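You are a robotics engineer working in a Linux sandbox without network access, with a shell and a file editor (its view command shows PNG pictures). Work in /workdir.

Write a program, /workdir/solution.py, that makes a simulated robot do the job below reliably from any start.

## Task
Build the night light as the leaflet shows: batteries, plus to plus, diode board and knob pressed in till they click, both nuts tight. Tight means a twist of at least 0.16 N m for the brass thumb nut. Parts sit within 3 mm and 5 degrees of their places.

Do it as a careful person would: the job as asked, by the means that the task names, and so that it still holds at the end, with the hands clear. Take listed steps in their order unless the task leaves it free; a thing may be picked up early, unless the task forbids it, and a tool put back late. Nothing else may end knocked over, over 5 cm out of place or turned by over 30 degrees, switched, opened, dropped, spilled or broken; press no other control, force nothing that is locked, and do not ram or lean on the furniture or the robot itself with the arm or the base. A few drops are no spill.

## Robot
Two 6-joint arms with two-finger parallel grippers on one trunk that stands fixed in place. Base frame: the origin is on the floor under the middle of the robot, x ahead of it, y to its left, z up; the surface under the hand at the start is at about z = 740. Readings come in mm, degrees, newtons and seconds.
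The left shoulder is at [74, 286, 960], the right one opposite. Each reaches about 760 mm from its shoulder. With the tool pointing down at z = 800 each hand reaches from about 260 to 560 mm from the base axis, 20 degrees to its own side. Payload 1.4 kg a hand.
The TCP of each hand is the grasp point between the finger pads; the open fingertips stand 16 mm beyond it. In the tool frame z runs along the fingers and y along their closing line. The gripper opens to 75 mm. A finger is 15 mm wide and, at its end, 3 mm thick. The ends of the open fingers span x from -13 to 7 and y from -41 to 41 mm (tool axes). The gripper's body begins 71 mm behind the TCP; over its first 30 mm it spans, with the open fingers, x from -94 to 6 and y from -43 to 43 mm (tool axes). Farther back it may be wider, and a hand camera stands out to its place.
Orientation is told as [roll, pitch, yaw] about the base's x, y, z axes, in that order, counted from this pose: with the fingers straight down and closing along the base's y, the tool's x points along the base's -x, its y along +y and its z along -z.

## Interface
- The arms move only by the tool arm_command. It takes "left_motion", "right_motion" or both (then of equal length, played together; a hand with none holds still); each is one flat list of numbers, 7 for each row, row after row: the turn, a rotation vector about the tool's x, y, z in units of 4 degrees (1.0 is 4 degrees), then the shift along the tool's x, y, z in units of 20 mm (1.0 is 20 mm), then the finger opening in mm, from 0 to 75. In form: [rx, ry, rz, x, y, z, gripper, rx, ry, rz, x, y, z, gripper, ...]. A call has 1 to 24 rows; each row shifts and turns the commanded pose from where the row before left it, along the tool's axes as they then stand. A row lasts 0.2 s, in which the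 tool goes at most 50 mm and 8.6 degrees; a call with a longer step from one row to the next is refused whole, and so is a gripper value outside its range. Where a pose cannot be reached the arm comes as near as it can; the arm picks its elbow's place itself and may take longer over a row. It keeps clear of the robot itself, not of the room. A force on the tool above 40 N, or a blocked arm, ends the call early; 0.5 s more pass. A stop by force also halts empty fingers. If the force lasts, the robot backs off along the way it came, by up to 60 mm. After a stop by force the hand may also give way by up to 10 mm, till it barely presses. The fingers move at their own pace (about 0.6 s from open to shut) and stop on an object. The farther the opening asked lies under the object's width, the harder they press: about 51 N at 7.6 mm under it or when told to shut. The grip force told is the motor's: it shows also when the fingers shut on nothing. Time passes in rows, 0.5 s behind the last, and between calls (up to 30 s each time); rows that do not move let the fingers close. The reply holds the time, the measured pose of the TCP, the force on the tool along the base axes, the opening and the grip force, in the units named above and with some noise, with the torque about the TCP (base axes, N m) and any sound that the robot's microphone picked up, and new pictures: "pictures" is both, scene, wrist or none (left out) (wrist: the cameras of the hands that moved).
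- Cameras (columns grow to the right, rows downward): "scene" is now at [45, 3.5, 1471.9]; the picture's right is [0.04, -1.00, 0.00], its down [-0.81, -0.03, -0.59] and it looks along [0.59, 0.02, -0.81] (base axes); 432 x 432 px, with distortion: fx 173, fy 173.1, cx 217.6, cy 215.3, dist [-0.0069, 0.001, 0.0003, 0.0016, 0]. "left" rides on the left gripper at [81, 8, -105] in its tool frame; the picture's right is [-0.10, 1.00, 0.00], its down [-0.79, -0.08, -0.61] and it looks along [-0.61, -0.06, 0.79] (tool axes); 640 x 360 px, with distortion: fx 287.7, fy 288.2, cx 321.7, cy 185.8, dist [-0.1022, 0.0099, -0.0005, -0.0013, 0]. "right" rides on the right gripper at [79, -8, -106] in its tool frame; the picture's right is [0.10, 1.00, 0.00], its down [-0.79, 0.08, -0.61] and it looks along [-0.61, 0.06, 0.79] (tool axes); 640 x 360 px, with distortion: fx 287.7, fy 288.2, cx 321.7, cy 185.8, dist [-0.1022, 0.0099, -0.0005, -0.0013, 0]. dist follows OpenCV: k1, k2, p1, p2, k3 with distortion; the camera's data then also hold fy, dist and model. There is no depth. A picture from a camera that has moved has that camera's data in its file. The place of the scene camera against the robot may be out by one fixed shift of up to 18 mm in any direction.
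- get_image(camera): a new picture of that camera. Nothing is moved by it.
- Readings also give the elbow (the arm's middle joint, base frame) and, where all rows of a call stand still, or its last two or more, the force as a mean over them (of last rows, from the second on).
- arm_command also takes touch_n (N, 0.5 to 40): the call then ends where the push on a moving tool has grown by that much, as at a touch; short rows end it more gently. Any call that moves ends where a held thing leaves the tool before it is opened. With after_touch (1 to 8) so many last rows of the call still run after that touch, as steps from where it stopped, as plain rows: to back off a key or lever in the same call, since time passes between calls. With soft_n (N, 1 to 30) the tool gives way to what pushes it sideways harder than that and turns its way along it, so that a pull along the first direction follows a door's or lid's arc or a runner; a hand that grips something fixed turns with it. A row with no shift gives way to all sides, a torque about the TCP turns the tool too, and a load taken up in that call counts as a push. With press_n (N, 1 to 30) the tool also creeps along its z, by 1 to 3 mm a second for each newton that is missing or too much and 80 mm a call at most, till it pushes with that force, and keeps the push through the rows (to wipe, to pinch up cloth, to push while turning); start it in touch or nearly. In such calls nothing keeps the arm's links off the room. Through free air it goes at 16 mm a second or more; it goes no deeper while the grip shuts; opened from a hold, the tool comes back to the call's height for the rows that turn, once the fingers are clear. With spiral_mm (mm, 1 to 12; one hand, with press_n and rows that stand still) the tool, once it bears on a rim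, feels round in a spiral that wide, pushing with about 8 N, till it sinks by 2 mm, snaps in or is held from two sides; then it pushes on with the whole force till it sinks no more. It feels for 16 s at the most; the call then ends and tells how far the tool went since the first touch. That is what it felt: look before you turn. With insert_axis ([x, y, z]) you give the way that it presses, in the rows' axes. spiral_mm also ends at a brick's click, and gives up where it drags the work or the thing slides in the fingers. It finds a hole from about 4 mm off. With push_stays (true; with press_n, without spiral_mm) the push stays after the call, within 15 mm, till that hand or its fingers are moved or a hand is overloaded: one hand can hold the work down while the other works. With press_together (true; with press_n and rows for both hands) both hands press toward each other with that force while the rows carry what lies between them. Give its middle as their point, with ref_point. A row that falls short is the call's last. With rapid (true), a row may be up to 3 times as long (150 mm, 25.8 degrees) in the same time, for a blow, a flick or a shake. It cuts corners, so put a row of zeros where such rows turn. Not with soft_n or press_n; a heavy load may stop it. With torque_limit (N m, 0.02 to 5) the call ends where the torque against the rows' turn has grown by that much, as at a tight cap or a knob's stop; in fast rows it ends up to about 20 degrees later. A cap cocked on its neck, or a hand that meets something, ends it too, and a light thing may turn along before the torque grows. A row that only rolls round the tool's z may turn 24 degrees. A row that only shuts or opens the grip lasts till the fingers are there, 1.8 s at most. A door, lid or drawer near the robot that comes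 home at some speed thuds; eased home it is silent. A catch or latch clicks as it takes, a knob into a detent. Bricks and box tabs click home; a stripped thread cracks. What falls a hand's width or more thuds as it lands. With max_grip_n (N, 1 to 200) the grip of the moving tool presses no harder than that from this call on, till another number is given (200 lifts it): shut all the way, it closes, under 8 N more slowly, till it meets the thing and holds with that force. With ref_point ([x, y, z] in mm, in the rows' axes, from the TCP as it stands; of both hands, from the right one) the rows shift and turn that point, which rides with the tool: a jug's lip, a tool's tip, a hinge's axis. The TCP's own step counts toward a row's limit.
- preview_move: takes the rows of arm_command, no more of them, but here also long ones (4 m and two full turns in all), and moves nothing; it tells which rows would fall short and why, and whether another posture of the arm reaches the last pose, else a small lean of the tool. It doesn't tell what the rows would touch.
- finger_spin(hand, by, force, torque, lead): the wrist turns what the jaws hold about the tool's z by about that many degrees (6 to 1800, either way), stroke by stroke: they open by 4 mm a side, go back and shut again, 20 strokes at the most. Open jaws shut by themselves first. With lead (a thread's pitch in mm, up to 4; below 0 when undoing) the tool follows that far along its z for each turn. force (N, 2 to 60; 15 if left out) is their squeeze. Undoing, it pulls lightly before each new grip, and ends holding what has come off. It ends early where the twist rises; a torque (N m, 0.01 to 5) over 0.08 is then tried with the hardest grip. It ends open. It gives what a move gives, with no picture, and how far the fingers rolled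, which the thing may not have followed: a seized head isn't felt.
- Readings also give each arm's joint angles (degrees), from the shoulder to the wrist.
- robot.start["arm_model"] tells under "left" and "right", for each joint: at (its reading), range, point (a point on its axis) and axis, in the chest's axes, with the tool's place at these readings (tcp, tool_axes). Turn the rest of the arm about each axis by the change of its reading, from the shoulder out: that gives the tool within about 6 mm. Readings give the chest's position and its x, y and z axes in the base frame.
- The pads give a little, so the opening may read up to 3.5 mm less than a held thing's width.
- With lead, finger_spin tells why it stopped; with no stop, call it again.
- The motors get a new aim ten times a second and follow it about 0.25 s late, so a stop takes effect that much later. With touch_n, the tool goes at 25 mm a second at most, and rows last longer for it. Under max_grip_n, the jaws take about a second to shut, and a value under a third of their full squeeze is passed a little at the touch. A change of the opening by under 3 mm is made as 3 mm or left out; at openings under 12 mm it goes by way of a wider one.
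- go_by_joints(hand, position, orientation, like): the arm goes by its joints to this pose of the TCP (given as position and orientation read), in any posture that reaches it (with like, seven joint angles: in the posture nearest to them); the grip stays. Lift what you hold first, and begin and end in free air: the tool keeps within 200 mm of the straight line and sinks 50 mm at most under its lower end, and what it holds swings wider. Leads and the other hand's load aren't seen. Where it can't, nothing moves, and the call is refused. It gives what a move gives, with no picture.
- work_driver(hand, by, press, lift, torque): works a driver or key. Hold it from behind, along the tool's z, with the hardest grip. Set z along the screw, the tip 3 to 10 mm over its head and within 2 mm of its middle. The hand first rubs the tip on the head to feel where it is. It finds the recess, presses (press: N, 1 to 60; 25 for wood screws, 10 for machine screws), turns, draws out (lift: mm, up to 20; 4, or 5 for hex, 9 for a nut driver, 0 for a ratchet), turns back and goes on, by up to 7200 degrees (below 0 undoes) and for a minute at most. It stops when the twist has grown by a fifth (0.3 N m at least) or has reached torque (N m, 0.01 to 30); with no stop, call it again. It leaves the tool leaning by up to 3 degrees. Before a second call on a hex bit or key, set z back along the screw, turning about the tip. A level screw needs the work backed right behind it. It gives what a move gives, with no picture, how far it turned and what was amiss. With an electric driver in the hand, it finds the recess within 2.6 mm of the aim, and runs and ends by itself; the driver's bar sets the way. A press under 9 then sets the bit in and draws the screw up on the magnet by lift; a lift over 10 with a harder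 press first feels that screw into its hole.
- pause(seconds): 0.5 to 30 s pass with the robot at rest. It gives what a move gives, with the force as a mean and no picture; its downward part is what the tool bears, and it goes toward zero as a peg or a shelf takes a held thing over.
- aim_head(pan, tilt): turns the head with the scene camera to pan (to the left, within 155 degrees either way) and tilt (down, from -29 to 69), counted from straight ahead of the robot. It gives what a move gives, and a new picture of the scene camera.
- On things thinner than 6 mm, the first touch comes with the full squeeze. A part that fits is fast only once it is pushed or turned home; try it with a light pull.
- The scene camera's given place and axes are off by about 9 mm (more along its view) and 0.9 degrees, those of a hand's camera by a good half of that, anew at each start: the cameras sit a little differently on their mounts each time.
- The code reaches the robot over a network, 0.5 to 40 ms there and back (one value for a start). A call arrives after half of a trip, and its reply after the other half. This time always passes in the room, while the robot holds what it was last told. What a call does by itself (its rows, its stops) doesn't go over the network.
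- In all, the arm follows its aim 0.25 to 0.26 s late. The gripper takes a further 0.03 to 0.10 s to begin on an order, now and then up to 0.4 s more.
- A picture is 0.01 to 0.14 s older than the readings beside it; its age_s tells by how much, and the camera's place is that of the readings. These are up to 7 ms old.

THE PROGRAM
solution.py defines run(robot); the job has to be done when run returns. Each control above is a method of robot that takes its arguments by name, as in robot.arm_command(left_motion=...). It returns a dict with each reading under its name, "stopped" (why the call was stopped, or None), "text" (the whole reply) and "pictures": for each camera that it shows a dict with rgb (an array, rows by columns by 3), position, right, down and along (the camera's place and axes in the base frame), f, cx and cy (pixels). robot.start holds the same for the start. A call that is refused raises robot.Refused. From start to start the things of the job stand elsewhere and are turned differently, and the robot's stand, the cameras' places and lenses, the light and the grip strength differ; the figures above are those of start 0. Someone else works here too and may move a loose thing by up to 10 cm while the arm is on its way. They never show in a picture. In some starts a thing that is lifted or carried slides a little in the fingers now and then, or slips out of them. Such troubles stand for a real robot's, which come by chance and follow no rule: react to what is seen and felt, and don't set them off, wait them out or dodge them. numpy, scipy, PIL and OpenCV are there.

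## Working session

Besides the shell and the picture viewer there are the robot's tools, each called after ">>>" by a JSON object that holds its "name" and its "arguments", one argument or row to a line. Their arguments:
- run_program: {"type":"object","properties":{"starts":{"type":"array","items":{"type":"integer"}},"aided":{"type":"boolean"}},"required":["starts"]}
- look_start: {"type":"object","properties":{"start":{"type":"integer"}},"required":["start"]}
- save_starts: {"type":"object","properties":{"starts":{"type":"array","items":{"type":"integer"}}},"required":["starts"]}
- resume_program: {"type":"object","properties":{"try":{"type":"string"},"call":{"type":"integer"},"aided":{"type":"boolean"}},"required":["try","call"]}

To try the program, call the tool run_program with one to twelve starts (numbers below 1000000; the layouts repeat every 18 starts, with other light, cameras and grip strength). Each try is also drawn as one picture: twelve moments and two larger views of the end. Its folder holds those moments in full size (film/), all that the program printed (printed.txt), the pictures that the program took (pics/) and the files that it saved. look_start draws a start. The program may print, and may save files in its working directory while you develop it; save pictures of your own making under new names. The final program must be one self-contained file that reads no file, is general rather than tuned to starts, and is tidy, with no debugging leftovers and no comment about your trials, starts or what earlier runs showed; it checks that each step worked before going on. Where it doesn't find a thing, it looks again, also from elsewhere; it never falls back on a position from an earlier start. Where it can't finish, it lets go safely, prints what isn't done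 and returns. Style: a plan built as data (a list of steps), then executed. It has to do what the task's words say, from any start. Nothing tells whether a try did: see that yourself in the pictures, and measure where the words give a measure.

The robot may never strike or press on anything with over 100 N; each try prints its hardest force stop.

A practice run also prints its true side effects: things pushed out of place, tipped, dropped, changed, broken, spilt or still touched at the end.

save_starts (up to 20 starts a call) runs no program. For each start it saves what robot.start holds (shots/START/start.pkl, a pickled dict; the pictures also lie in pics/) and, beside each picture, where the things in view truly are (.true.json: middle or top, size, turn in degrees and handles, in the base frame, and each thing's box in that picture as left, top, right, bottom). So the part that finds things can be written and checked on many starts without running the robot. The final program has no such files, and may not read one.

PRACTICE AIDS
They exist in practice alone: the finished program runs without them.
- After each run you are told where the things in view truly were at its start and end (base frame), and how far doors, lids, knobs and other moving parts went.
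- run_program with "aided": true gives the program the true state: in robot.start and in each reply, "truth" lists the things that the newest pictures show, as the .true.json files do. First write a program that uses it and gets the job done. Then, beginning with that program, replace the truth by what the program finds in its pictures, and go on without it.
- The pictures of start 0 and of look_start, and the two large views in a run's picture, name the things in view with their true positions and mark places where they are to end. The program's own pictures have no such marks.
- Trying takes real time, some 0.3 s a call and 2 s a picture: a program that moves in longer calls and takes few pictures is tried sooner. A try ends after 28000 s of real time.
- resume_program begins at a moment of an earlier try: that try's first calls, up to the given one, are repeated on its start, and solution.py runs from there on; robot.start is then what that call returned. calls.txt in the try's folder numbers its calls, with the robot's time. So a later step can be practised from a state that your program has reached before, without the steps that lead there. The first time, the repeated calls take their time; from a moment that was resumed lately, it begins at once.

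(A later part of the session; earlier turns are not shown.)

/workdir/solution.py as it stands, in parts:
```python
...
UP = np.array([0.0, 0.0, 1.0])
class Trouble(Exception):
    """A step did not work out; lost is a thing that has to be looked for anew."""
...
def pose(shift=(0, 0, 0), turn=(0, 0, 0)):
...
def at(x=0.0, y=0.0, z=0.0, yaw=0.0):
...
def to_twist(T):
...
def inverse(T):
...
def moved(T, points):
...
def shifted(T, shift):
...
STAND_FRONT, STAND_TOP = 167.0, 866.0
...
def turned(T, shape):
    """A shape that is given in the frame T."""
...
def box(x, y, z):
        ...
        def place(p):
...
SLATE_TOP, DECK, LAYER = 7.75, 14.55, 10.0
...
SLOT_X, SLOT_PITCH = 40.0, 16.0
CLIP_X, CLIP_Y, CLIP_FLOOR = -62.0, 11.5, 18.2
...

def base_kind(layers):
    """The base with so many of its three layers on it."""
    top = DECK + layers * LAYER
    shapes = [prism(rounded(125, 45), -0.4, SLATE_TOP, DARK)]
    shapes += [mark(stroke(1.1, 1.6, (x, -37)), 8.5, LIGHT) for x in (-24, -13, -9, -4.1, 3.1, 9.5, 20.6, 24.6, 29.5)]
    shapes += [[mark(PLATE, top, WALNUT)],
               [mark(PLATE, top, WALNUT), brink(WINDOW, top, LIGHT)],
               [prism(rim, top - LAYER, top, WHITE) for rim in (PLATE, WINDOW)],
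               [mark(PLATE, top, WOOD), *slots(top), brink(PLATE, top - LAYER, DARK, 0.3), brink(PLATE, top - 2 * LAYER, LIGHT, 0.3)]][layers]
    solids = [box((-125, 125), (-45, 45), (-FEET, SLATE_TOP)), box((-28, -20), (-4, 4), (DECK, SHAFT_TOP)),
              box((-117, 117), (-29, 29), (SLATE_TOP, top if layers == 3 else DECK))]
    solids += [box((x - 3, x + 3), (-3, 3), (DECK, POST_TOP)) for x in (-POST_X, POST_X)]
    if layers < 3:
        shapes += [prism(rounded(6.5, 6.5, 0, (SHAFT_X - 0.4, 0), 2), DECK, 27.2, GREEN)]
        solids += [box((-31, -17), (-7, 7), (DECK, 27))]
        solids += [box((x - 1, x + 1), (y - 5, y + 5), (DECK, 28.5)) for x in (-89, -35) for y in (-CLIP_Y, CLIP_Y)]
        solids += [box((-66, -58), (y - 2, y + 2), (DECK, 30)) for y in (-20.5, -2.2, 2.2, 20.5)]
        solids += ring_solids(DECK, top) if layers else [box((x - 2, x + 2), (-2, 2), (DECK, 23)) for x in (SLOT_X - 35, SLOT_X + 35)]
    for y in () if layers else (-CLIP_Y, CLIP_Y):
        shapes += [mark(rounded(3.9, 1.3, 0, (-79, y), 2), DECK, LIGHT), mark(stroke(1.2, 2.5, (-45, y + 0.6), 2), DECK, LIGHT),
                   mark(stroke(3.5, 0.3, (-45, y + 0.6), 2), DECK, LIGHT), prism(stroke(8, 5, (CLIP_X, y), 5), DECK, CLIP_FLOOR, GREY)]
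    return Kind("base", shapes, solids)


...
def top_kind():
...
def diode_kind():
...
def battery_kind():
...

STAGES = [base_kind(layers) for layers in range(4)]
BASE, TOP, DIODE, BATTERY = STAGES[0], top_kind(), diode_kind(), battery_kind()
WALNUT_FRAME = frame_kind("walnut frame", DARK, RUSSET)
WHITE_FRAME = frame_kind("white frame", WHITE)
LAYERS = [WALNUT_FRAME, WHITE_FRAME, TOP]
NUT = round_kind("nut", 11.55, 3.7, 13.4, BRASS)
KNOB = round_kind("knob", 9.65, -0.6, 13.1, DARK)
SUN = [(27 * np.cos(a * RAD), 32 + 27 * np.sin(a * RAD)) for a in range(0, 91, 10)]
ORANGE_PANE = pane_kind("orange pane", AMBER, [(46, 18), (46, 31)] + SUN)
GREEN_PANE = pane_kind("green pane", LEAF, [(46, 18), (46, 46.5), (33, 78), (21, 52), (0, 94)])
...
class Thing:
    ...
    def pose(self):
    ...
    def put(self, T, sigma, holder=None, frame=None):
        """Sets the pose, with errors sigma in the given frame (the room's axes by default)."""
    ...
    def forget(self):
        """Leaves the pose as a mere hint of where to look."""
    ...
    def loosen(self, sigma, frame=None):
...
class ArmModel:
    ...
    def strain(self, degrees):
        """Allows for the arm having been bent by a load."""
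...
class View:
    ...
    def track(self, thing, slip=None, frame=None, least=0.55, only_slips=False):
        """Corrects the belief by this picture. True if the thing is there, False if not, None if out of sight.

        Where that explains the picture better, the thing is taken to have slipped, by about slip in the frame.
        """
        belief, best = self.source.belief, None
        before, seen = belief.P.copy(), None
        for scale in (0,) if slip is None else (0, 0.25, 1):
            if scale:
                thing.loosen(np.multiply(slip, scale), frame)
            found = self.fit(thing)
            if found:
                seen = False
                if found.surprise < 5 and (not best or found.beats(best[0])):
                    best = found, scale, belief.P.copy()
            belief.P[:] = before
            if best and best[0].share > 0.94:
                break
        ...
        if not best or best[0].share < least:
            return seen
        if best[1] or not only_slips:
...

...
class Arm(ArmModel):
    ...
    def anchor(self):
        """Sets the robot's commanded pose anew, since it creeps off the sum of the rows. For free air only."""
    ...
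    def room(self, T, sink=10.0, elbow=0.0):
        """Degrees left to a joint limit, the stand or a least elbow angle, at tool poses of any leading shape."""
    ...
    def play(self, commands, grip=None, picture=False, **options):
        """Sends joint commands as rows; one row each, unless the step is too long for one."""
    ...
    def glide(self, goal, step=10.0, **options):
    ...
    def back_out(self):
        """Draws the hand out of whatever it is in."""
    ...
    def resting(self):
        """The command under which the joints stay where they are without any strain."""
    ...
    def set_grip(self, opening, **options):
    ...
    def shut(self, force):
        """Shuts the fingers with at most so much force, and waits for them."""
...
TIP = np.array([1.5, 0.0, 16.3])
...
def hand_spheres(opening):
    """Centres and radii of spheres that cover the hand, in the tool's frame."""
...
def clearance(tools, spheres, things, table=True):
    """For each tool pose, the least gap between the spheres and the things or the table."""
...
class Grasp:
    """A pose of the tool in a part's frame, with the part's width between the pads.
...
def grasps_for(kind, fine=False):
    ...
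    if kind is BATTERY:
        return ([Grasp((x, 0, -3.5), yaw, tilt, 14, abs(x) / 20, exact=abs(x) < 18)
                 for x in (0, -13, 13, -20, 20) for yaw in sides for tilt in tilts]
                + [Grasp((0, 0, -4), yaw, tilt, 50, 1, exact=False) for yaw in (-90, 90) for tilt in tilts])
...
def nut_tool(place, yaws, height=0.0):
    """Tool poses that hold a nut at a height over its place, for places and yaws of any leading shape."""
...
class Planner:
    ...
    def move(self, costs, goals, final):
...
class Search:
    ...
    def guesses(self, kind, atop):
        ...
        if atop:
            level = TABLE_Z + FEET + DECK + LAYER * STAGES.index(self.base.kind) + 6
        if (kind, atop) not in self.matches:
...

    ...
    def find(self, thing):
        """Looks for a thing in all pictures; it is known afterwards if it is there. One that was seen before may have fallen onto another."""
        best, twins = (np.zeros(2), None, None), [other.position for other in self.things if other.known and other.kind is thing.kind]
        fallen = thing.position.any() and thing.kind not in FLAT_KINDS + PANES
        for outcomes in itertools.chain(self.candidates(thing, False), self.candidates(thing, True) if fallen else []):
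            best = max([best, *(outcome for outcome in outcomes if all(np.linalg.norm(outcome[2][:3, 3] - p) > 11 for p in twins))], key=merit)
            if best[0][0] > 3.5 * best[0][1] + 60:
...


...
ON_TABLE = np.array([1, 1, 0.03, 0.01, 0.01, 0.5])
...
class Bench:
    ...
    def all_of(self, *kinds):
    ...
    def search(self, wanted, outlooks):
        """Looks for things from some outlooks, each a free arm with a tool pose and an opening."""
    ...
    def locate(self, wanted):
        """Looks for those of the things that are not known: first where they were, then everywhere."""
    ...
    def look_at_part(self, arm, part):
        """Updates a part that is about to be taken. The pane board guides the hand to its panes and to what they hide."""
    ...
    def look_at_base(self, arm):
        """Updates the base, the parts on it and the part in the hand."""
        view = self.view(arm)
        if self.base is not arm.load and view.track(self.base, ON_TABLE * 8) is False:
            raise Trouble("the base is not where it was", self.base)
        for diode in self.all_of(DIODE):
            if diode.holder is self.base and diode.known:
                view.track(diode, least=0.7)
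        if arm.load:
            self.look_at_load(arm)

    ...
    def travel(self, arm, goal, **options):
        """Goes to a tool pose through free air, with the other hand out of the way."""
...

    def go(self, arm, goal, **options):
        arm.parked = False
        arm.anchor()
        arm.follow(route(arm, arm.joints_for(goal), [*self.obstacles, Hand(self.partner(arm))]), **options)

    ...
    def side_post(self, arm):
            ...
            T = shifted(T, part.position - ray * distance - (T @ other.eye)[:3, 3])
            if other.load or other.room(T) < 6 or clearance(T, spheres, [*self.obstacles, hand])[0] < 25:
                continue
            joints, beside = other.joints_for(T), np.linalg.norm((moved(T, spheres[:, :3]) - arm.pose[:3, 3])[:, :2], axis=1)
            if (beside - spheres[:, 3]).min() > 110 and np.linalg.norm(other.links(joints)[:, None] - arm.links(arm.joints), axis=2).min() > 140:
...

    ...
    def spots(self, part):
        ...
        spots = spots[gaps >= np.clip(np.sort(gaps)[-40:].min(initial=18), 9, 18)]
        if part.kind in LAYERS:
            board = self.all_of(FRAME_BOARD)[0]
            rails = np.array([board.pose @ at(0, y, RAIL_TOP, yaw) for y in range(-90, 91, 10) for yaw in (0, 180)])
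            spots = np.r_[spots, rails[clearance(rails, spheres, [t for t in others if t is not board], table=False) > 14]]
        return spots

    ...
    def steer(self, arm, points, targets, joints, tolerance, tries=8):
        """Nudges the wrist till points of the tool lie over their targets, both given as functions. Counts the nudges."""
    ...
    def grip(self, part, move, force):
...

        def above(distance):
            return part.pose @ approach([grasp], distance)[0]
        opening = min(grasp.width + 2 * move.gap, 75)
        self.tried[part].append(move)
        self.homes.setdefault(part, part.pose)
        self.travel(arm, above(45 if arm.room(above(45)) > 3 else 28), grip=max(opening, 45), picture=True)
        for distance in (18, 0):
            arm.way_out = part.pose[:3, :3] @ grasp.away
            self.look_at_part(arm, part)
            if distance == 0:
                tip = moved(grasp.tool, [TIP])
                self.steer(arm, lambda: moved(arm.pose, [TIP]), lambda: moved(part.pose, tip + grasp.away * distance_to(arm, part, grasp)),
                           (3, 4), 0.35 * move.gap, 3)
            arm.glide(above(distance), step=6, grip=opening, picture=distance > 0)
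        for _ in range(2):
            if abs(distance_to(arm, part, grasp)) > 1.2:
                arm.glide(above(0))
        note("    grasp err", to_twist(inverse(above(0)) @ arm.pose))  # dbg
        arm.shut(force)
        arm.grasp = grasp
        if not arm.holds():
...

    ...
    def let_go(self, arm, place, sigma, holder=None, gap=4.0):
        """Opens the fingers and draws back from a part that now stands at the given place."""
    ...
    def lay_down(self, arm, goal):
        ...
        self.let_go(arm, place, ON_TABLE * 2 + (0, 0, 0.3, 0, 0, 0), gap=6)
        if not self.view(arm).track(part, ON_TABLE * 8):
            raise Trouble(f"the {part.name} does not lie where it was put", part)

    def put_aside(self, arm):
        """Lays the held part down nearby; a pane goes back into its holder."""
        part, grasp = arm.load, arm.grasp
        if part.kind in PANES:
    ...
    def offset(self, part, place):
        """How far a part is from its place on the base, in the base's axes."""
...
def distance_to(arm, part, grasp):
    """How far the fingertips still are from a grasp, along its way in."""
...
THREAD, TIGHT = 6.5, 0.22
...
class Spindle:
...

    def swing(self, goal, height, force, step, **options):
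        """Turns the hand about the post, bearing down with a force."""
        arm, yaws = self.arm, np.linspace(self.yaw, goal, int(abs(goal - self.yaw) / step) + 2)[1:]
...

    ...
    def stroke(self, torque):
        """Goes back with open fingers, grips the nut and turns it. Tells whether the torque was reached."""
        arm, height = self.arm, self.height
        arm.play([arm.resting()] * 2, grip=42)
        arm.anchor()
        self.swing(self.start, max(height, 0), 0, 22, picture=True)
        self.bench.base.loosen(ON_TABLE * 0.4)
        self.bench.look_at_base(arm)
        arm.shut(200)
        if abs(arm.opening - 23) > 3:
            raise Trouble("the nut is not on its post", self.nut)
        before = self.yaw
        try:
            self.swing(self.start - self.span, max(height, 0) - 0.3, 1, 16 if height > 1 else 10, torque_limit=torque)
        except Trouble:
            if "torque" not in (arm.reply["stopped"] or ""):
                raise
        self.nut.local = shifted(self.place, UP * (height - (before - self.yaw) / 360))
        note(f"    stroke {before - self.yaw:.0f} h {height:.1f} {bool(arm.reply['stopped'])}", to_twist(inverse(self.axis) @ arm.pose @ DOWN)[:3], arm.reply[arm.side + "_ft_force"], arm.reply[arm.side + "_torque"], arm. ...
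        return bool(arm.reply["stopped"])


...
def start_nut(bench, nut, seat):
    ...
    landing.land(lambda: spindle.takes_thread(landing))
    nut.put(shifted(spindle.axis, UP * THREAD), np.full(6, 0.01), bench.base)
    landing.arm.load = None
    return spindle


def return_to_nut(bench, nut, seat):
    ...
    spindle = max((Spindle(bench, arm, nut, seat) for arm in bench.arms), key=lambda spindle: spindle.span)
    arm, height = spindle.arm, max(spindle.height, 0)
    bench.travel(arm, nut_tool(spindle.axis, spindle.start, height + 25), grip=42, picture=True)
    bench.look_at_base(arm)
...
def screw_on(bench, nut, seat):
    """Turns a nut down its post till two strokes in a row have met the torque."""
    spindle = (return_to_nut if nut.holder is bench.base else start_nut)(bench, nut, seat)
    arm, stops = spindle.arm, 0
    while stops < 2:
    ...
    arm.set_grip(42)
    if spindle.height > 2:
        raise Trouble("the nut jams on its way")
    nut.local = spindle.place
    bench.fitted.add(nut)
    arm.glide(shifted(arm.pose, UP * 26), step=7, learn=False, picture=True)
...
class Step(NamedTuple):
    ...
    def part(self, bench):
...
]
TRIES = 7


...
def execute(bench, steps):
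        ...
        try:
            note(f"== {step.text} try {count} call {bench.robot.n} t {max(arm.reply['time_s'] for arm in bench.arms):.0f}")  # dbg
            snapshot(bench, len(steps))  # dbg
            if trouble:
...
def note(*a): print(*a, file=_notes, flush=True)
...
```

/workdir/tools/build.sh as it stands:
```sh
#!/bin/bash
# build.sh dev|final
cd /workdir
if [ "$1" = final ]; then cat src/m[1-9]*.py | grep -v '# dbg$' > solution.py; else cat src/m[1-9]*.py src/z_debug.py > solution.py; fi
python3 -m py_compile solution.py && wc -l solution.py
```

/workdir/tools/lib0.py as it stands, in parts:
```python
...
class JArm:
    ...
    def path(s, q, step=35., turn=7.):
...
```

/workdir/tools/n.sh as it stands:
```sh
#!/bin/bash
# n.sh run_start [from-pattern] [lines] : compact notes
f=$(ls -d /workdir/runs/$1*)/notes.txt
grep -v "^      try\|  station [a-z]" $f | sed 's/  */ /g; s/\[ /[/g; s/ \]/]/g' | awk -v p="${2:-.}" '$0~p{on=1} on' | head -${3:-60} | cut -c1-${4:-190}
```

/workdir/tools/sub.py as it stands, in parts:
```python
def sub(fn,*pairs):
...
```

```bash
cd /workdir && tools/n.sh 034_start38 "== top plate.* try 0" 220 170 | grep -v "diode\|steer\|top plate True.*slip 0 " | head -75
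```

```text
== top plate try 0 call 321 t 675
 station 263 [348. 50. 743. 0. 0. -60.] 52.1 59.5
 top plate: left cost 2.1 final True gap 8.0 tool [83.5 0. 18.3 0. -0. 180.] goal [347.59 50.48 777.57 0.02 -0. 120.55]
 grasp err [0.02 -0.11 -0.16 0.08 -0.08 0.05]
 in hand [0.22 -0.09 0.49 -0.46 0.18 -0.17] 57.3 [0.0, 0.9, -3.0]
 [331l] base True 0.94/76/3.5 slip 1 
 [333l] base True 0.96/79/3.1 slip 0 
 [339l] base True 0.95/79/2.7 slip 0.25 
 [342l] base True 0.98/81/2.3 slip 0 
 hover [-2.44 -0.54 25.25] 4.800758300313873 [39. 25. 112. 42. 88. -24.] [-0.02 -0.46 -0.25 -0.13 0.04 -0.14]
 sunk [0.54 0.86 16.02] -4.42632931671244 [-2.4, 2.0, 2.1]
 rubbed [0.49 0.7 15.93] -4.517744113117374 [-1.6, 0.9, 4.9]
 rubbed [0.53 0.7 15.8] -4.645220587085419 [-0.7, 1.4, 5.4]
 rubbed [0.37 0.9 15.79] -4.657933112701926 [0.1, 0.3, 4.8]
 [347l] base True 1.00/74/1.9 slip 0 
 landed [0. 0.] [0.68 0.93 15.53] -4.924881902174889 TRUE [1.87 1.23 58.] yaw 0.0 tilt 0 base [349.0, 49.0, 769.0] 120.0
 [351l] base True 1.00/77/2.7 slip 0 
 [357l] base True 1.00/83/2.4 slip 0.25 
 [360l] base True 0.99/83/2.3 slip 0 
 [362l] base True 1.00/79/2.3 slip 0 
 hover [-1.51 -0.23 23.61] 3.164000856651228 [39. 24. 113. 41. 88. -24.] [-0.02 -0.54 -0.25 -0.23 0.04 -0.14]
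 sunk [0.3 0.67 17.47] -2.975527330820114 [-0.7, 0.6, 1.2]
 rubbed [0.4 1.18 17.09] -3.3555746906317836 [-1.4, 0.2, 4.6]
 rubbed [0.2 0.73 17.06] -3.386054176387006 [-0.6, 0.4, 4.5]
 rubbed [0.11 1.12 17.04] -3.4098006354327026 [-0.5, -0.2, 3.8]
 [367l] base True 1.00/75/1.3 slip 0 
 landed [0. 0.] [0.59 1. 16.72] -3.7348039579305805 TRUE [1.87 1.23 59.] yaw 0.0 tilt 1 base [349.0, 49.0, 769.0] 120.0
 [371l] base True 0.99/81/1.9 slip 0 
 [377l] base True 0.98/65/2.6 slip 0.25 
 [383l] base True 1.00/78/2.2 slip 0 
 [385l] base True 1.00/86/1.3 slip 0 
 hover [-1.45 -0.79 25.31] 4.85626376795426 [38. 24. 113. 41. 88. -24.] [-0.02 -0.54 -0.09 -0.31 0.04 -0.14]
 sunk [1.42 0.44 17.96] -2.4928394580559825 [-0.9, 1.7, 2.6]
 rubbed [1.67 0.4 17.28] -3.169800792464457 [0.2, -0.1, 2.5]
 rubbed [1.96 0.33 17.04] -3.4057382329882557 [-0.1, 1.4, 4.6]
 rubbed [1.78 0.35 17.07] -3.3784816991277467 [0.1, 0.4, 5.6]
 [390l] base True 1.00/74/1.2 slip 0 
 landed [0.8 0.] [2.19 0.36 16.71] -3.7412434787343045 TRUE [2.73 0.73 60.] yaw -1.0 tilt 1 base [349.0, 49.0, 769.0] 120.0
 [394l] base True 1.00/80/2.2 slip 0 
 [400l] base True 1.00/84/2.0 slip 0.25 
 [405l] base True 0.99/81/1.2 slip 0 
 [408l] base True 1.00/88/1.3 slip 0 
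 hover [-2.35 -0.8 24.11] 3.662703938825416 [38. 24. 113. 40. 88. -24.] [-0.02 -0.54 -0.2 -0.2 -0.2 -0.18]
 sunk [-0.11 -0.1 18.42] -2.0275463746120295 [-2.7, 1.2, 3.5]
 rubbed [1.42 0.47 17.87] -2.5831499546070518 [0.6, 0.5, 4.0]
 rubbed [2.15 0.92 17.64] -2.809224554401794 [-2.4, 1.4, 3.7]
 rubbed [2.32 0.78 17.57] -2.8799475059511224 [-1.6, 1.8, 4.5]
 [414l] base True 1.00/74/1.2 slip 0 
 landed [-0.8 0.] [3.3 1.66 16.79] -3.6580684554643312 TRUE [4.6 1.96 60.] yaw 0.0 tilt 1 base [349.0, 49.0, 769.0] 120.0
 [418l] base True 1.00/81/1.4 slip 0 
 [424l] base True 1.00/80/1.8 slip 0.25 
 [428l] base True 1.00/82/1.7 slip 0 
 hover [-2.59 -0.01 26.] 5.554950415539565 [38. 24. 113. 41. 87. -24.] [-0.02 -0.54 -0.15 -0.36 -0.2 -0.18]
 sunk [0.44 1.15 18.05] -2.4049415194997437 [-0.9, 0.0, 3.6]
 rubbed [1.49 1.68 17.35] -3.102487455064761 [-1.1, 1.1, 4.3]
 rubbed [2.01 1.6 17.31] -3.143214168184045 [-1.6, 0.8, 4.1]
 rubbed [1.85 1.89 17.33] -3.116014909304454 [-1.5, 0.8, 4.6]
 [433l] base True 1.00/75/1.2 slip 0 
 landed [0. 0.7] [2.45 2.25 16.88] -3.571274813661489 TRUE [3.73 2.46 60.] yaw -1.0 tilt 1 base [349.0, 49.0, 769.0] 120.0
 [437l] base True 1.00/84/1.3 slip 0 
 [441l] base True 1.00/79/1.6 slip 0.25 
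 [444l] base True 1.00/89/1.7 slip 0 
 [447l] base True 1.00/81/2.5 slip 0 
 hover [-2.49 -1.86 26.18] 5.730905533761415 [38. 24. 113. 40. 88. -24.] [-0.02 -0.54 -0.26 -0.32 -0.2 -0.16]
 sunk [0.5 -0.72 18.03] -2.415753621121212 [-1.2, 1.5, 3.8]
 rubbed [2.51 0.28 17.32] -3.134836827105687 [-0.7, 0.4, 4.6]
 rubbed [2.59 0.57 17.26] -3.188287786627825 [-0.9, 0.9, 4.6]
 rubbed [2.92 0.66 17.17] -3.2766391518538285 [-1.9, 1.1, 3.6]
 [454l] base True 1.00/73/0.9 slip 0 
 landed [0. -0.7] [3.43 0.55 16.82] -3.6323215792045858 TRUE [4.1 1.1 60.] yaw 0.0 tilt 1 base [349.0, 49.0, 769.0] 120.0
 [458l] base True 1.00/84/1.3 slip 0 
 [464l] base True 1.00/79/2.8 slip 0 
 [467l] base True 1.00/83/1.5 slip 0 
 [470l] base True 1.00/87/1.0 slip 0 
 hover [-0.87 -1. 26.26] 5.805388611395983 [38. 24. 113. 41. 88. -24.] [-0.02 -0.54 -0.33 -0.22 -0.2 -0.16]
```

```bash
cd /workdir && tools/n.sh 034_start23 "== second battery.* try 1" 70 170 | grep -v "steer\|diode\|True [01]\.[6-9].*slip 0 \|True 1.00" | head -20;  grep -h -A1 "landed" runs/034*/notes.txt | grep -B1 "press 4" | grep "TRUE \[-6" | sed 's/  */ /g' | cut -c1-150 | head -30; python3 tools/lg.py 034_start23 100 111 | cut -c1-170; python3 tools/pics.py 034_start23 2 1.5 160,0,580,240 101:122
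```

```text
== second battery, plus to plus try 1 call 166 t 294
 station 65 [296.46 150. 743. 0. 0. -90.] 30.6 38.9
 battery: left cost 4.2 final True gap 8.0 tool [-11.65 -0. 13.75 15.69 -0. 179.32] goal [284.43 212.63 768.41 0. -0. -90.34]
 grasp err [-0.14 -1.14 -0.37 0.23 -0. 0.31]
 in hand [-0.39 0.14 0.4 -0.14 1.4 -0.27] 13.0 [0.0, -0.4, -2.4]
 hover [0.92 3.83 15.43] 5.128483818640461 [17. 11. 138. 36. 103. 107.] [0.01 -0.41 -0.2 -0.04 0.04 -0.21]
 sunk [-0.71 -2.15 7.46] -2.8365206638109157 [-1.3, -1.2, 1.8]
 landed [0. 0.] [0.26 -2.16 7.41] -2.8867397629086327 TRUE [-62. -13. 33.] yaw 0.0 tilt 2 base [294.0, 150.0, 769.0] -90.0
 press 4 [0.5, -0.9, 0.6] [283.18 223.48 789.84] []
 press 8 [-1.4, 0.5, 5.5] [282.59 224.04 787.68] []
 press 12 [0.5, -1.2, 5.1] [282.95 223.98 783.58] ['heard: snap']
 left [-0.28 -0.25 0.25] 0.4316808072662579 TRUE [-62. -11. 27.] yaw 0.0 tilt 3 base [294.0, 150.0, 769.0] -90.0
 station 245 [296.46 150. 743. 0. 0. -90.] 30.2 38.5
 grasp err [0.78 0.3 -0.19 0.02 0.04 -0.16]
 in hand [-1.09 0.13 -0.08 0.06 -0.33 0.06] 41.6 [0.5, 0.1, -3.3]
 hover [-1.18 0.97 12.] 3.4984114270254842 [64. 63. 50. 63. 89. -25.] [-0.03 0.24 -0.64 0.33 -0.09 0.05]
 sunk [1.16 -0.35 6.03] -2.4684263289598682 [-1.7, -2.0, 0.7]
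 rubbed [0.78 -0.22 0.8] -7.696549819765938 [-1.1, -2.3, 2.9]
 landed [0. 0.] [0.3 -0.15 1.13] -7.3686885823478185 TRUE [40. 0. 21.] yaw -180.0 tilt 0 base [294.0, 150.0, 769.0] -90.0
 press 4 [-2.1, -5.3, 4.6] [295.35 110.85 777.19] []
 landed [0. 0.] [ 0.28 -0.61 7.62] -2.681156105394848 TRUE [-61.15 10.98 34. ] yaw 1.0 tilt 5 base [386.0, 109.0, 769.0] 157.0
 landed [0. 0.] [0.87 0.18 8.4 ] -1.9019030742518908 TRUE [-60.31 -11.48 35. ] yaw 0.0 tilt 3 base [386.0, 109.0, 769.0] 157.0
 landed [0. 0.] [-0.86 0.36 7.8 ] -2.496737115373662 TRUE [-62. 12. 33.] yaw 0.0 tilt 2 base [376.0, 2.0, 769.0] 90.0
 landed [0. 0.] [1.51 1.04 8.26] -2.042285530652748 TRUE [-61. -11. 34.] yaw 0.0 tilt 1 base [376.0, 2.0, 769.0] 90.0
 landed [0. 0.] [-1.13 -2.62 6.85] -3.451605030102769 TRUE [-62. 9. 33.] yaw 0.0 tilt 4 base [294.0, 150.0, 769.0] -90.0
 landed [0. 0.] [-0.25 -2.32 7.33] -2.968017465639605 TRUE [-63. -13. 33.] yaw 1.0 tilt 0 base [294.0, 150.0, 769.0] -90.0
 landed [0. 0.] [ 0.3 -0.99 7.29] -3.014064598638697 TRUE [-62. -13. 33.] yaw 0.0 tilt 1 base [295.0, 150.0, 769.0] -90.0
 landed [0.8 0. ] [ 0.49 -2.8 7.06] -3.2358482239055775 TRUE [-62. -15. 33.] yaw 0.0 tilt 1 base [295.0, 150.0, 769.0] -90.0
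 landed [0. 0.] [ 0.26 -2.16 7.41] -2.8867397629086327 TRUE [-62. -13. 33.] yaw 0.0 tilt 2 base [294.0, 150.0, 769.0] -90.0
 landed [0. 0.] [ 0.11 -0.97 8.56] -1.7416024196961644 TRUE [-63.8 10.51 36. ] yaw 0.0 tilt 0 base [352.0, 98.0, 769.0] -120.0
 landed [0. 0.] [ 0.53 -1.12 8.57] -1.7321657940509567 TRUE [-62.33 -14.05 34. ] yaw 1.0 tilt 84 base [352.0, 98.0, 769.0] -120.0
 landed [0. 0.] [-0.43 0.53 8.66] -1.639211055296414 TRUE [-63. 12. 34.] yaw 0.0 tilt 4 base [364.0, 0.0, 769.0] 90.0
 landed [0. 0.] [1.05 0.66 6.94] -3.355091321840405 TRUE [-61. -11. 34.] yaw 0.0 tilt 5 base [364.0, 0.0, 769.0] 90.0
 landed [0. 0.] [ 0.27 -0.47 7.9 ] -2.399402118833791 TRUE [-61.23 9.95 33. ] yaw 0.0 tilt 3 base [411.0, 1.0, 769.0] -60.0
 landed [0. 0.] [-0.04 -0.33 8.07] -2.2272679054254922 TRUE [-61.7 -12.87 34. ] yaw 1.0 tilt 112 base [411.0, 1.0, 769.0] -60.0
 landed [0. 0.] [-0.31 -0.38 6.01] -4.286511405274382 TRUE [-61.6 11.31 32. ] yaw 0.0 tilt 2 base [398.0, -1.0, 769.0] -60.0
 landed [0. 0.] [ 0.13 -0.32 8.45] -1.8469349589023523 TRUE [-61.2 -12.01 35. ] yaw 0.0 tilt 1 base [398.0, -1.0, 769.0] -60.0
 landed [0. 0.] [ 0.63 -0.42 7.23] -3.0721745147278625 TRUE [-60. 12. 34.] yaw -1.0 tilt 1 base [367.0, 47.0, 769.0] -90.0
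 landed [0. 0.] [-0.68 -0.16 5.93] -4.369307341843296 TRUE [-62. -11. 32.] yaw -1.0 tilt 4 base [367.0, 47.0, 769.0] -90.0
 landed [0. 0.] [-0.31 1.55 6.9 ] -3.403365575720045 TRUE [-61.96 12.68 33. ] yaw 0.0 tilt 69 base [349.0, 49.0, 769.0] 120.0
 landed [0. 0.] [ 0.58 -0.27 8.02] -2.2795482897506645 TRUE [-62.07 -11.51 33. ] yaw 0.0 tilt 3 base [349.0, 49.0, 769.0] 120.0
 landed [0. 0.] [0.04 0.82 7.31] -2.9861306885431986 TRUE [-62. 12. 33.] yaw 0.0 tilt 3 base [326.0, 73.0, 769.0] 90.0
 landed [0. 0.] [-0.37 0.51 8.27] -2.03453492047538 TRUE [-62. -11. 34.] yaw 0.0 tilt 9 base [326.0, 73.0, 769.0] 90.0
 landed [0.8 0. ] [ 1.89 -0.44 7.39] -2.905734785659888 TRUE [-62.44 10.14 32. ] yaw 0.0 tilt 1 base [443.0, 153.0, 769.0] -120.0
 landed [0. 0.] [ 0.62 -1.36 7.6 ] -2.702064384094342 TRUE [-61.46 -13.55 33. ] yaw 0.0 tilt 6 base [443.0, 153.0, 769.0] -120.0
 landed [0. 0.] [-0.27 -0.78 7.85] -2.4473554576345578 TRUE [-62.07 11.51 33. ] yaw 0.0 tilt 5 base [388.0, 102.0, 769.0] -120.0
 landed [0. 0.] [-0.95 -1.15 6.26] -4.040838246668727 TRUE [-61.96 -12.68 33. ] yaw 0.0 tilt 3 base [388.0, 102.0, 769.0] -120.0
100 l arm 4 t213 [ 21.15  11.79 139.53  27.62  80.69 -67.57] [281.  228.7 787.3] [-0.6, -0.1, 1.1] 13.0 
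101 l arm 4 t215 [ 21.11  12.3  139.49  27.29  80.75 -67.52] [281.3 228.9 785.5] [1.6, -0.7, 4.5] 13.0 
102 l arm 4 t216 [ 21.1   12.98 139.5   26.63  80.84 -67.54] [282.  229.  782.8] [-0.5, 1.3, 8.9] 13.0 
103 l arm 4 t217 [ 21.1   13.1  139.46  26.6   80.93 -67.54] [282.2 229.2 782.5] [-2.4, 0.9, 21.2] 13.0 
104 l arm 4 t219 [ 21.14  13.37 139.47  26.67  81.   -67.55] [281.1 229.7 781.5] [-1.1, 0.6, 24.3] 13.0 
105 l arm 4 t220 [ 21.02  13.61 139.65  26.87  80.96 -67.55] [278.4 231.1 780.2] [-1.5, 0.1, 27.9] 13.0 
106 l arm 4 t221 [ 21.12  13.73 139.7   26.95  81.07 -67.47] [277.3 231.4 779.7] [-1.2, -0.4, 31.7] 13.0 
107 l arm 2 t222 [ 21.14  13.2  139.18  26.84  80.9  -67.41] [282.7 228.7 782.9] [0.3, 0.7, 5.6] 13.0 
108 l arm 5 t224 [ 21.14   9.36 137.89  31.24  80.88 -67.5 ] [284.7 227.9 801.9] [1.0, -0.1, -1.2] 13.0 
109 l go_ 0 t225 [ 21.11   9.42 137.79  31.38  80.85 -67.54] [284.7 227.9 802. ] [-0.2, 0.1, -2.6] 13.0 
110 r go_ 0 t226 [-31.72   3.   110.1   65.7   90.88  -0.82] [ 265.7 -430.9  941.6] [0.3, 0.3, -0.2] 7.3 
111 r arm 24 t232 [ 50.31  10.94 122.62  23.47  95.68  67.21] [276.8  -1.3 863. ] [0.6, -0.8, 2.0] 7.3 
```

View /workdir/view/a.png

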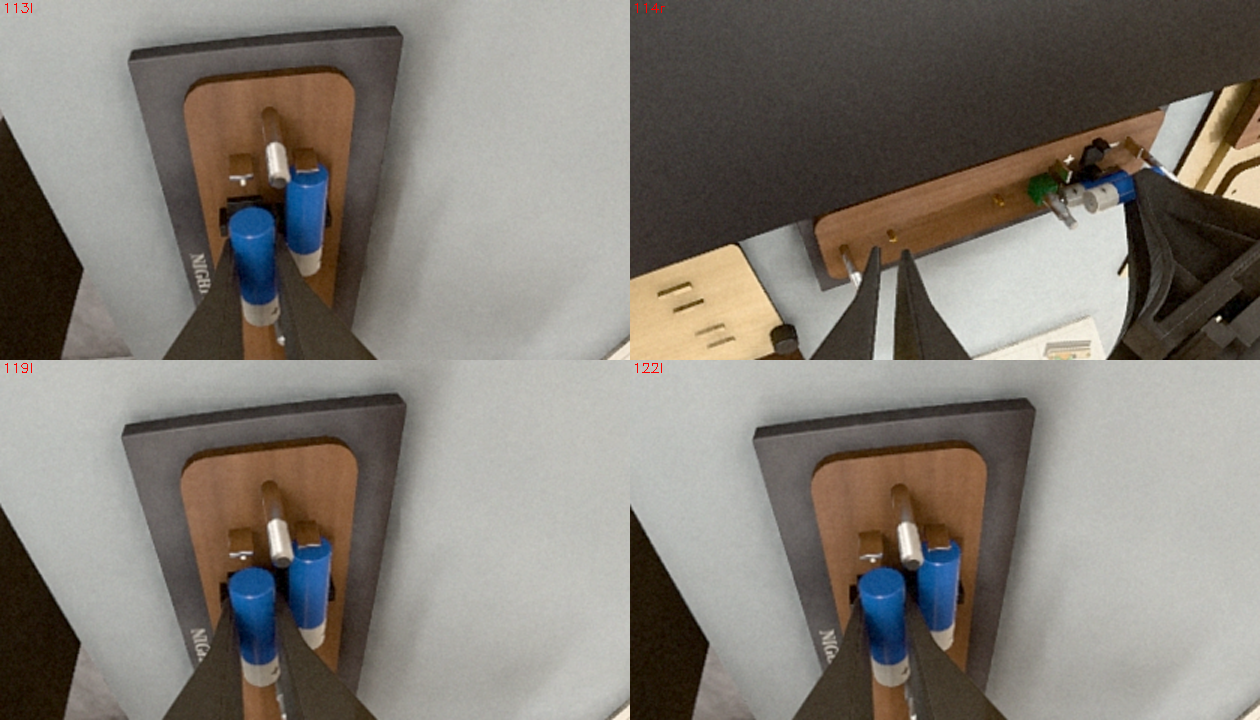

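```bash
cd /workdir && grep -h "    side \|    post 0 " runs/034*/notes.txt runs/033*/notes.txt | sed 's/  */ /g' | cut -c1-150; for d in runs/034*; do awk '/^==/{s=$2" "$3} /landed/{n[s]++} END{for(k in n) if(n[k]>1) printf "%s:%d ", k, n[k]; print ""}' $d/notes.txt; done
```

```text
 side True slide [-0.17 -0. 6.7 0. 0. 0. ] before [ 2.05 -0. 2.69 0.13 -0.05 0. ]
 side True slide [-0.65 -0. -0.94 0. 0.24 -0. ] before [-0.79 -0.01 -0.18 0.15 -0.19 0.13]
 side False slide [-0. -0. 0. 0. 0. 0.] before [-0.57 -0.05 -0.32 0.03 0.82 0.17]
 side True slide [-0.16 0. -0.36 0. 0.33 -0. ] before [-0.17 0.09 -0.16 0.12 -0.33 -0.08]
 side True slide [-3.56 0. 9.18 0. 2.68 0. ] before [-0.89 -0.27 0.36 0.32 1.96 -0.06]
 side True slide [-1.85 0. 3.85 0. 1.84 0. ] before [-0.52 -0.11 0.18 0.24 1.37 0.05]
 side True slide [ 0.91 -0. -1.11 0. 0. 0. ] before [ 0. 0.36 -0.02 -0.26 -0.07 0. ]
 side True slide [-0.02 -0. -1.69 -0. 0.21 -0. ] before [-0.53 0.05 -0.2 -0.13 -0.01 0.02]
 side True slide [-1.46 0. 2.5 0. 0. 0. ] before [ 0.22 0.71 -0.11 0.04 0.16 0. ]
 side True slide [-0.68 0. 1.18 0. 0. 0. ] before [ 0.13 0.97 -0.17 0.09 0.33 0. ]
 side True slide [-1.08 0. 11.12 -0. -9.18 -0. ] before [-0.44 -0.09 0.65 0.17 -4.44 -1.13]
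 side True slide [ 0.69 -0. -2.16 0. 0. 0. ] before [-0.42 -0.1 -0.12 0.04 0.11 -0. ]
 side True slide [ 0.61 -0. -0.93 0. 0. 0. ] before [ 0. -0.07 0.05 0.19 0.14 -0. ]
 side True slide [-0.22 0. -2.29 -0. 0.59 -0. ] before [-1.16 -0. -0.8 0.04 0.1 0.12]
 side False slide [-0. -0. -0. 0. 0. 0.] before [ 0.12 -0.02 -0.28 0.4 -0.26 -0.15]
 side False slide [ 0. -0. -0. 0. 0. 0.] before [ 0.03 -0. -0.2 0.38 -0.26 -0.16]
 side False slide [-0. 0. -0. 0. 0. 0.] before [ 0.17 0.05 0.17 -0.19 0.07 0. ]
 side False slide [-0. -0. -0. 0. 0. 0.] before [ 0.52 0.07 1. -0.27 0.09 0. ]
 side False slide [0. 0. 0. 0. 0. 0.] before [ 0.99 -0.06 0.42 -0.05 -0.06 -0. ]
 side False slide [-0. 0. 0. 0. 0. 0.] before [ 2.04 -0.58 1.38 0.24 -0.05 0. ]
 side True slide [ 1.4 -0. -2.44 0. 0. 0. ] before [ 0.07 -0.2 -0.05 0.01 -0.4 -0. ]

walnut frame:2 first nut:2 top plate:4 green pane:2 
second battery,:4 white frame:5 
walnut frame:3 green pane:3 


blue pane:5 
first nut:2 top plate:3 blue pane:3 
top plate:8 second nut:5 blue pane:4 
second nut:3 
diode board:6 second nut:12 first battery,:3 
knob try:3 
```

```bash
cd /workdir && cp -r src src_034 && cat tools/sub.py && cat > tools/p13.py <<'E'
import sys; sys.path.insert(0,'tools')
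from sub import sub
# C: diode merged into the base
sub('m3', '''def base_kind(layers):
    """The base with so many of its three layers on it."""
''', '''def base_kind(layers, wired=True):
    """The base with so many of its three layers on it, and with the diode board or without."""
''', '''        solids += [box((-66, -58), (y - 2, y + 2), (DECK, 30)) for y in (-20.5, -2.2, 2.2, 20.5)]
''', '''        solids += [box((-67, -57), (y - 2, y + 2), (DECK, 32)) for y in (-20.5, -2.2, 2.2, 20.5)]
''', '''    for y in () if layers else (-CLIP_Y, CLIP_Y):
''', '''    if wired and layers < 3:
        shapes += [turned(at(SLOT_X, 0, DECK), DIODE.edges)]
        solids += list(DIODE.solids + (SLOT_X, 0, DECK))
    for y in () if layers else (-CLIP_Y, CLIP_Y):
''', '''STAGES = [base_kind(layers) for layers in range(4)]
BASE, TOP, DIODE, BATTERY = STAGES[0], top_kind(), diode_kind(), battery_kind()
''', '''TOP, DIODE, BATTERY = top_kind(), diode_kind(), battery_kind()
''', '''LAYERS = [WALNUT_FRAME, WHITE_FRAME, TOP]
''', '''LAYERS = [WALNUT_FRAME, WHITE_FRAME, TOP]
# The base takes on a new look with each of these parts.
BASE, GROWTH = base_kind(0, False), dict(zip([DIODE, *LAYERS], map(base_kind, range(4))))
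STAGES = [BASE, *GROWTH.values()]
''')
sub('m7', "LAYER * STAGES.index(self.base.kind) + 6", "LAYER * max(STAGES.index(self.base.kind) - 1, 0) + 6",
'''        best, twins = (np.zeros(2), None, None), [other.position for other in self.things if other.known and other.kind is thing.kind]
''', '''        best, twins = (np.zeros(2), None, None), [other.position for other in self.things if other.known and other.kind is thing.kind]
        apart = 2 * thing.kind.high[1] - 2
''', "if all(np.linalg.norm(outcome[2][:3, 3] - p) > 11 for p in twins))], key=merit)", "if all(np.linalg.norm((outcome[2][:3, 3] - p)[:2]) > apart for p in twins))], key=merit)")
sub('m8', '''        """Updates the base, the parts on it and the part in the hand."""
        view = self.view(arm)
        if self.base is not arm.load and view.track(self.base, ON_TABLE * 8) is False:
            raise Trouble("the base is not where it was", self.base)
        for diode in self.all_of(DIODE):
            if diode.holder is self.base and diode.known:
                view.track(diode, least=0.7)
''', '''        """Updates the base and the part in the hand."""
        if self.view(arm).track(self.base, ON_TABLE * 8) is False:
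            raise Trouble("the base is not where it was", self.base)
''',
# A
'''    def go(self, arm, goal, **options):
        arm.parked = False
        arm.anchor()
''', '''    def go(self, arm, goal, grip=None, **options):
        """The fingers take their new opening on the way, so they first have to be clear of what they stand round."""
        arm.parked = False
        if grip is not None:
            if min(clearance(arm.pose, hand_spheres(opening), self.obstacles)[0] for opening in np.linspace(arm.opening, grip, 4)) < 8:
                arm.back_out()
            arm.grip = grip
        arm.anchor()
''',
# J
'''            if other.load or other.room(T) < 6 or clearance(T, spheres, [*self.obstacles, hand])[0] < 25:
                continue
''', '''            screened = (T @ other.eye)[0, 3] < STAND_FRONT + 10
            if other.load or screened or other.room(T) < 6 or clearance(T, spheres, [*self.obstacles, hand])[0] < 25:
                continue
''',
# G
'''        opening = min(grasp.width + 2 * move.gap, 75)
        self.tried[part].append(move)
        self.homes.setdefault(part, part.pose)
        self.travel(arm, above(45 if arm.room(above(45)) > 3 else 28), grip=max(opening, 45), picture=True)
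        for distance in (18, 0):
            arm.way_out = part.pose[:3, :3] @ grasp.away
            self.look_at_part(arm, part)
            if distance == 0:
                tip = moved(grasp.tool, [TIP])
                self.steer(arm, lambda: moved(arm.pose, [TIP]), lambda: moved(part.pose, tip + grasp.away * distance_to(arm, part, grasp)),
                           (3, 4), 0.35 * move.gap, 3)
            arm.glide(above(distance), step=6, grip=opening, picture=distance > 0)
        for _ in range(2):
            if abs(distance_to(arm, part, grasp)) > 1.2:
                arm.glide(above(0))
        note("    grasp err", to_twist(inverse(above(0)) @ arm.pose))  # dbg
        arm.shut(force)
''', '''
        def tips():
            return moved(arm.pose, [TIP])

        def on_course():
            return moved(above(distance_to(arm, part, grasp)), [TIP])
        opening, depth = min(grasp.width + 2 * move.gap, 75), part.kind.high[2] - moved(grasp.tool, TIP)[2]
        high = next((distance for distance in (max(depth + 20, 45), 45) if arm.room(above(distance)) > 3), 28)
        self.tried[part].append(move)
        self.homes.setdefault(part, part.pose)
        self.travel(arm, above(high), grip=max(opening, 45), picture=True)
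        arm.way_out = part.pose[:3, :3] @ grasp.away
        self.look_at_part(arm, part)
        for _ in range(2):
            if np.linalg.norm(tips() - on_course()) > (5 if depth > 15 else 10):
                arm.glide(above(high))
        arm.glide(above(18), step=6, grip=opening, picture=True)
        self.look_at_part(arm, part)
        self.steer(arm, tips, on_course, (3, 4), 0.35 * move.gap, 3)
        if abs((tips() - on_course()) @ arm.pose[:3, 1]) > move.gap + 1:
            raise Trouble(f"the fingers do not come round the {part.name}")
        for _ in range(3):
            if abs(distance_to(arm, part, grasp)) > 1.2:
                arm.glide(above(0), step=6)
        note("    grasp err", to_twist(inverse(above(0)) @ arm.pose))  # dbg
        if distance_to(arm, part, grasp) > 4.5:
            raise Trouble(f"the fingers do not get down to the {part.name}", part)
        arm.shut(force)
''',
# F
'''        if not self.view(arm).track(part, ON_TABLE * 8):
            raise Trouble(f"the {part.name} does not lie where it was put", part)
''', '''        if not self.view(arm).track(part, ON_TABLE * 8):
            part.forget()
            self.locate([part])
        if not part.known:
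            raise Trouble(f"the {part.name} does not lie where it was put")
''')
# H
sub('m6', '''        return ([Grasp((x, 0, -3.5), yaw, tilt, 14, abs(x) / 20, exact=abs(x) < 18)
                 for x in (0, -13, 13, -20, 20) for yaw in sides for tilt in tilts]''',
'''        return ([Grasp((x, 0, -3.5), yaw, tilt, 14, abs(x) / 20 + (abs(x) == 15), exact=abs(x) < 18)
                 for x in (0, -13, 13, -15, 15, -20, 20) for yaw in sides for tilt in tilts]''')
# D
sub('m4', '''        Where that explains the picture better, the thing is taken to have slipped, by about slip in the frame.
''', '''        Where that explains the picture better, the thing is taken to have slipped, by about slip in the frame, or the arm to have bent.
''', '''                thing.loosen(np.multiply(slip, scale), frame)
''', '''                thing.loosen(np.multiply(slip, scale), frame)
                self.source.strain(0.4 * np.sqrt(scale))
''')
sub('m9', '''        if part.kind in LAYERS:
            bench.base.kind = STAGES[LAYERS.index(part.kind) + 1]
        bench.let_go(arm, self.goal, (0.4, 0.4, 0.4, 0.4, 0.3, 0.3), bench.base, gap)
        part.known = part.kind not in LAYERS
''', '''        bench.base.kind = GROWTH.get(part.kind, bench.base.kind)
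        bench.let_go(arm, self.goal, (0.4, 0.4, 0.4, 0.4, 0.3, 0.3), bench.base, gap)
        part.known = part.kind not in GROWTH
''',
# B
'''        arm, height = self.arm, self.height
        arm.play([arm.resting()] * 2, grip=42)
        arm.anchor()
        self.swing(self.start, max(height, 0), 0, 22, picture=True)
        self.bench.base.loosen(ON_TABLE * 0.4)
        self.bench.look_at_base(arm)
        arm.shut(200)
        if abs(arm.opening - 23) > 3:
            raise Trouble("the nut is not on its post", self.nut)
        before = self.yaw
        try:
            self.swing(self.start - self.span, max(height, 0) - 0.3, 1, 16 if height > 1 else 10, torque_limit=torque)
''', '''        bench, arm, height = self.bench, self.arm, self.height
        level = max(height - 3, 0)
        arm.play([arm.resting()] * 2, grip=42)
        arm.anchor()
        self.swing(self.start, level, 0, 22, picture=True)
        bench.base.loosen(ON_TABLE * 0.4)
        bench.look_at_base(arm)
        for _ in range(2):
            tool = nut_tool(self.axis, self.yaw, level)
            if (abs(tool - arm.pose)[:3, 3] > (4, 4, 3)).any():
                note("    level", (arm.pose - tool)[:3, 3])  # dbg
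                arm.glide(tool, learn=False)
        arm.shut(200)
        if abs(arm.opening - 23) > 3:
            arm.set_grip(42, picture=True)
            raise Trouble("the fingers have missed the nut", None if bench.view(arm).track(self.nut, (1, 1, 2, 0, 0, 0)) else self.nut)
        before = self.yaw
        try:
            self.swing(self.start - self.span, level - 0.3, 1, 16 if height > 1 else 10, torque_limit=torque)
''', '''    nut.put(shifted(spindle.axis, UP * THREAD), np.full(6, 0.01), bench.base)
    landing.arm.load = None
''', '''    spindle.mount(THREAD)
    landing.arm.load = None
''', '''    arm, height = spindle.arm, max(spindle.height, 0)
    bench.travel(''', '''    arm, height = spindle.arm, np.clip(spindle.height, 0, THREAD)
    if spindle.span < 60:
        raise Trouble("no arm can turn the nut")
    spindle.mount(height)
    bench.travel(''', '''    spindle = (return_to_nut if nut.holder is bench.base else start_nut)(bench, nut, seat)
''', '''    on_post = nut.holder not in bench.arms and np.linalg.norm(bench.offset(nut, seat.places[0])[:2]) < 8
    spindle = (return_to_nut if on_post else start_nut)(bench, nut, seat)
''', '''    if spindle.height > 2:
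        raise Trouble("the nut jams on its way")
    nut.local = spindle.place
''', '''    if spindle.height > 3:
        raise Trouble("the nut jams on its way", nut)
    spindle.mount(0)
''', '''        self.nut.local = shifted(self.place, UP * (height - (before - self.yaw) / 360))
''', '''        self.mount(height - (before - self.yaw) / 360)
''', '''    def swing(self, goal, height, force, step, **options):
''', '''    def mount(self, height):
        """Takes the nut to be on its post, at a height over its place."""
        self.nut.put(shifted(self.axis, UP * height), np.full(6, 0.01), self.bench.base)

    def swing(self, goal, height, force, step, **options):
''', '''TRIES = 7
''', '''TRIES, TIME_LIMIT = 9, 3000
''', '''        try:
            note(f"== {step.text}''', '''        if count and max(arm.reply["time_s"] for arm in bench.arms) > TIME_LIMIT:
            break
        try:
            note(f"== {step.text}''')
E
python3 tools/p13.py && tools/build.sh dev && python3 -c "import ast;ast.parse(open('solution.py').read())" && grep -h "    stroke" runs/034*/notes.txt | python3 -c "
import sys,re,numpy as np
E=[]
for l in sys.stdin:
    m=re.search(r'h (-?[\d.]+) \w+ \[(.*?)\]',l); v=[float(x) for x in m[2].split()]; E.append((v[0],v[1],v[2]-20.8-max(float(m[1]),0)))
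E=np.array(E); print(len(E),E.mean(0),E.std(0),np.percentile(E[:,2],[1,5,25,50,75,95,99]))"
```

```text
def sub(fn,*pairs):
    fn='/workdir/src/'+fn; import glob; fn=glob.glob(fn+'*')[0]; s=open(fn).read()
    for a,b in zip(pairs[::2],pairs[1::2]):
        assert s.count(a)==1,(fn,s.count(a),a)
        s=s.replace(a,b)
    open(fn,'w').write(s)
2578 solution.py
213 [-0.15666667 -0.10723005 -0.20577465] [1.34290053 1.44200445 2.46514996] [-5.656  -4.378  -1.4    -0.4     1.23    4.37    5.5512]
```

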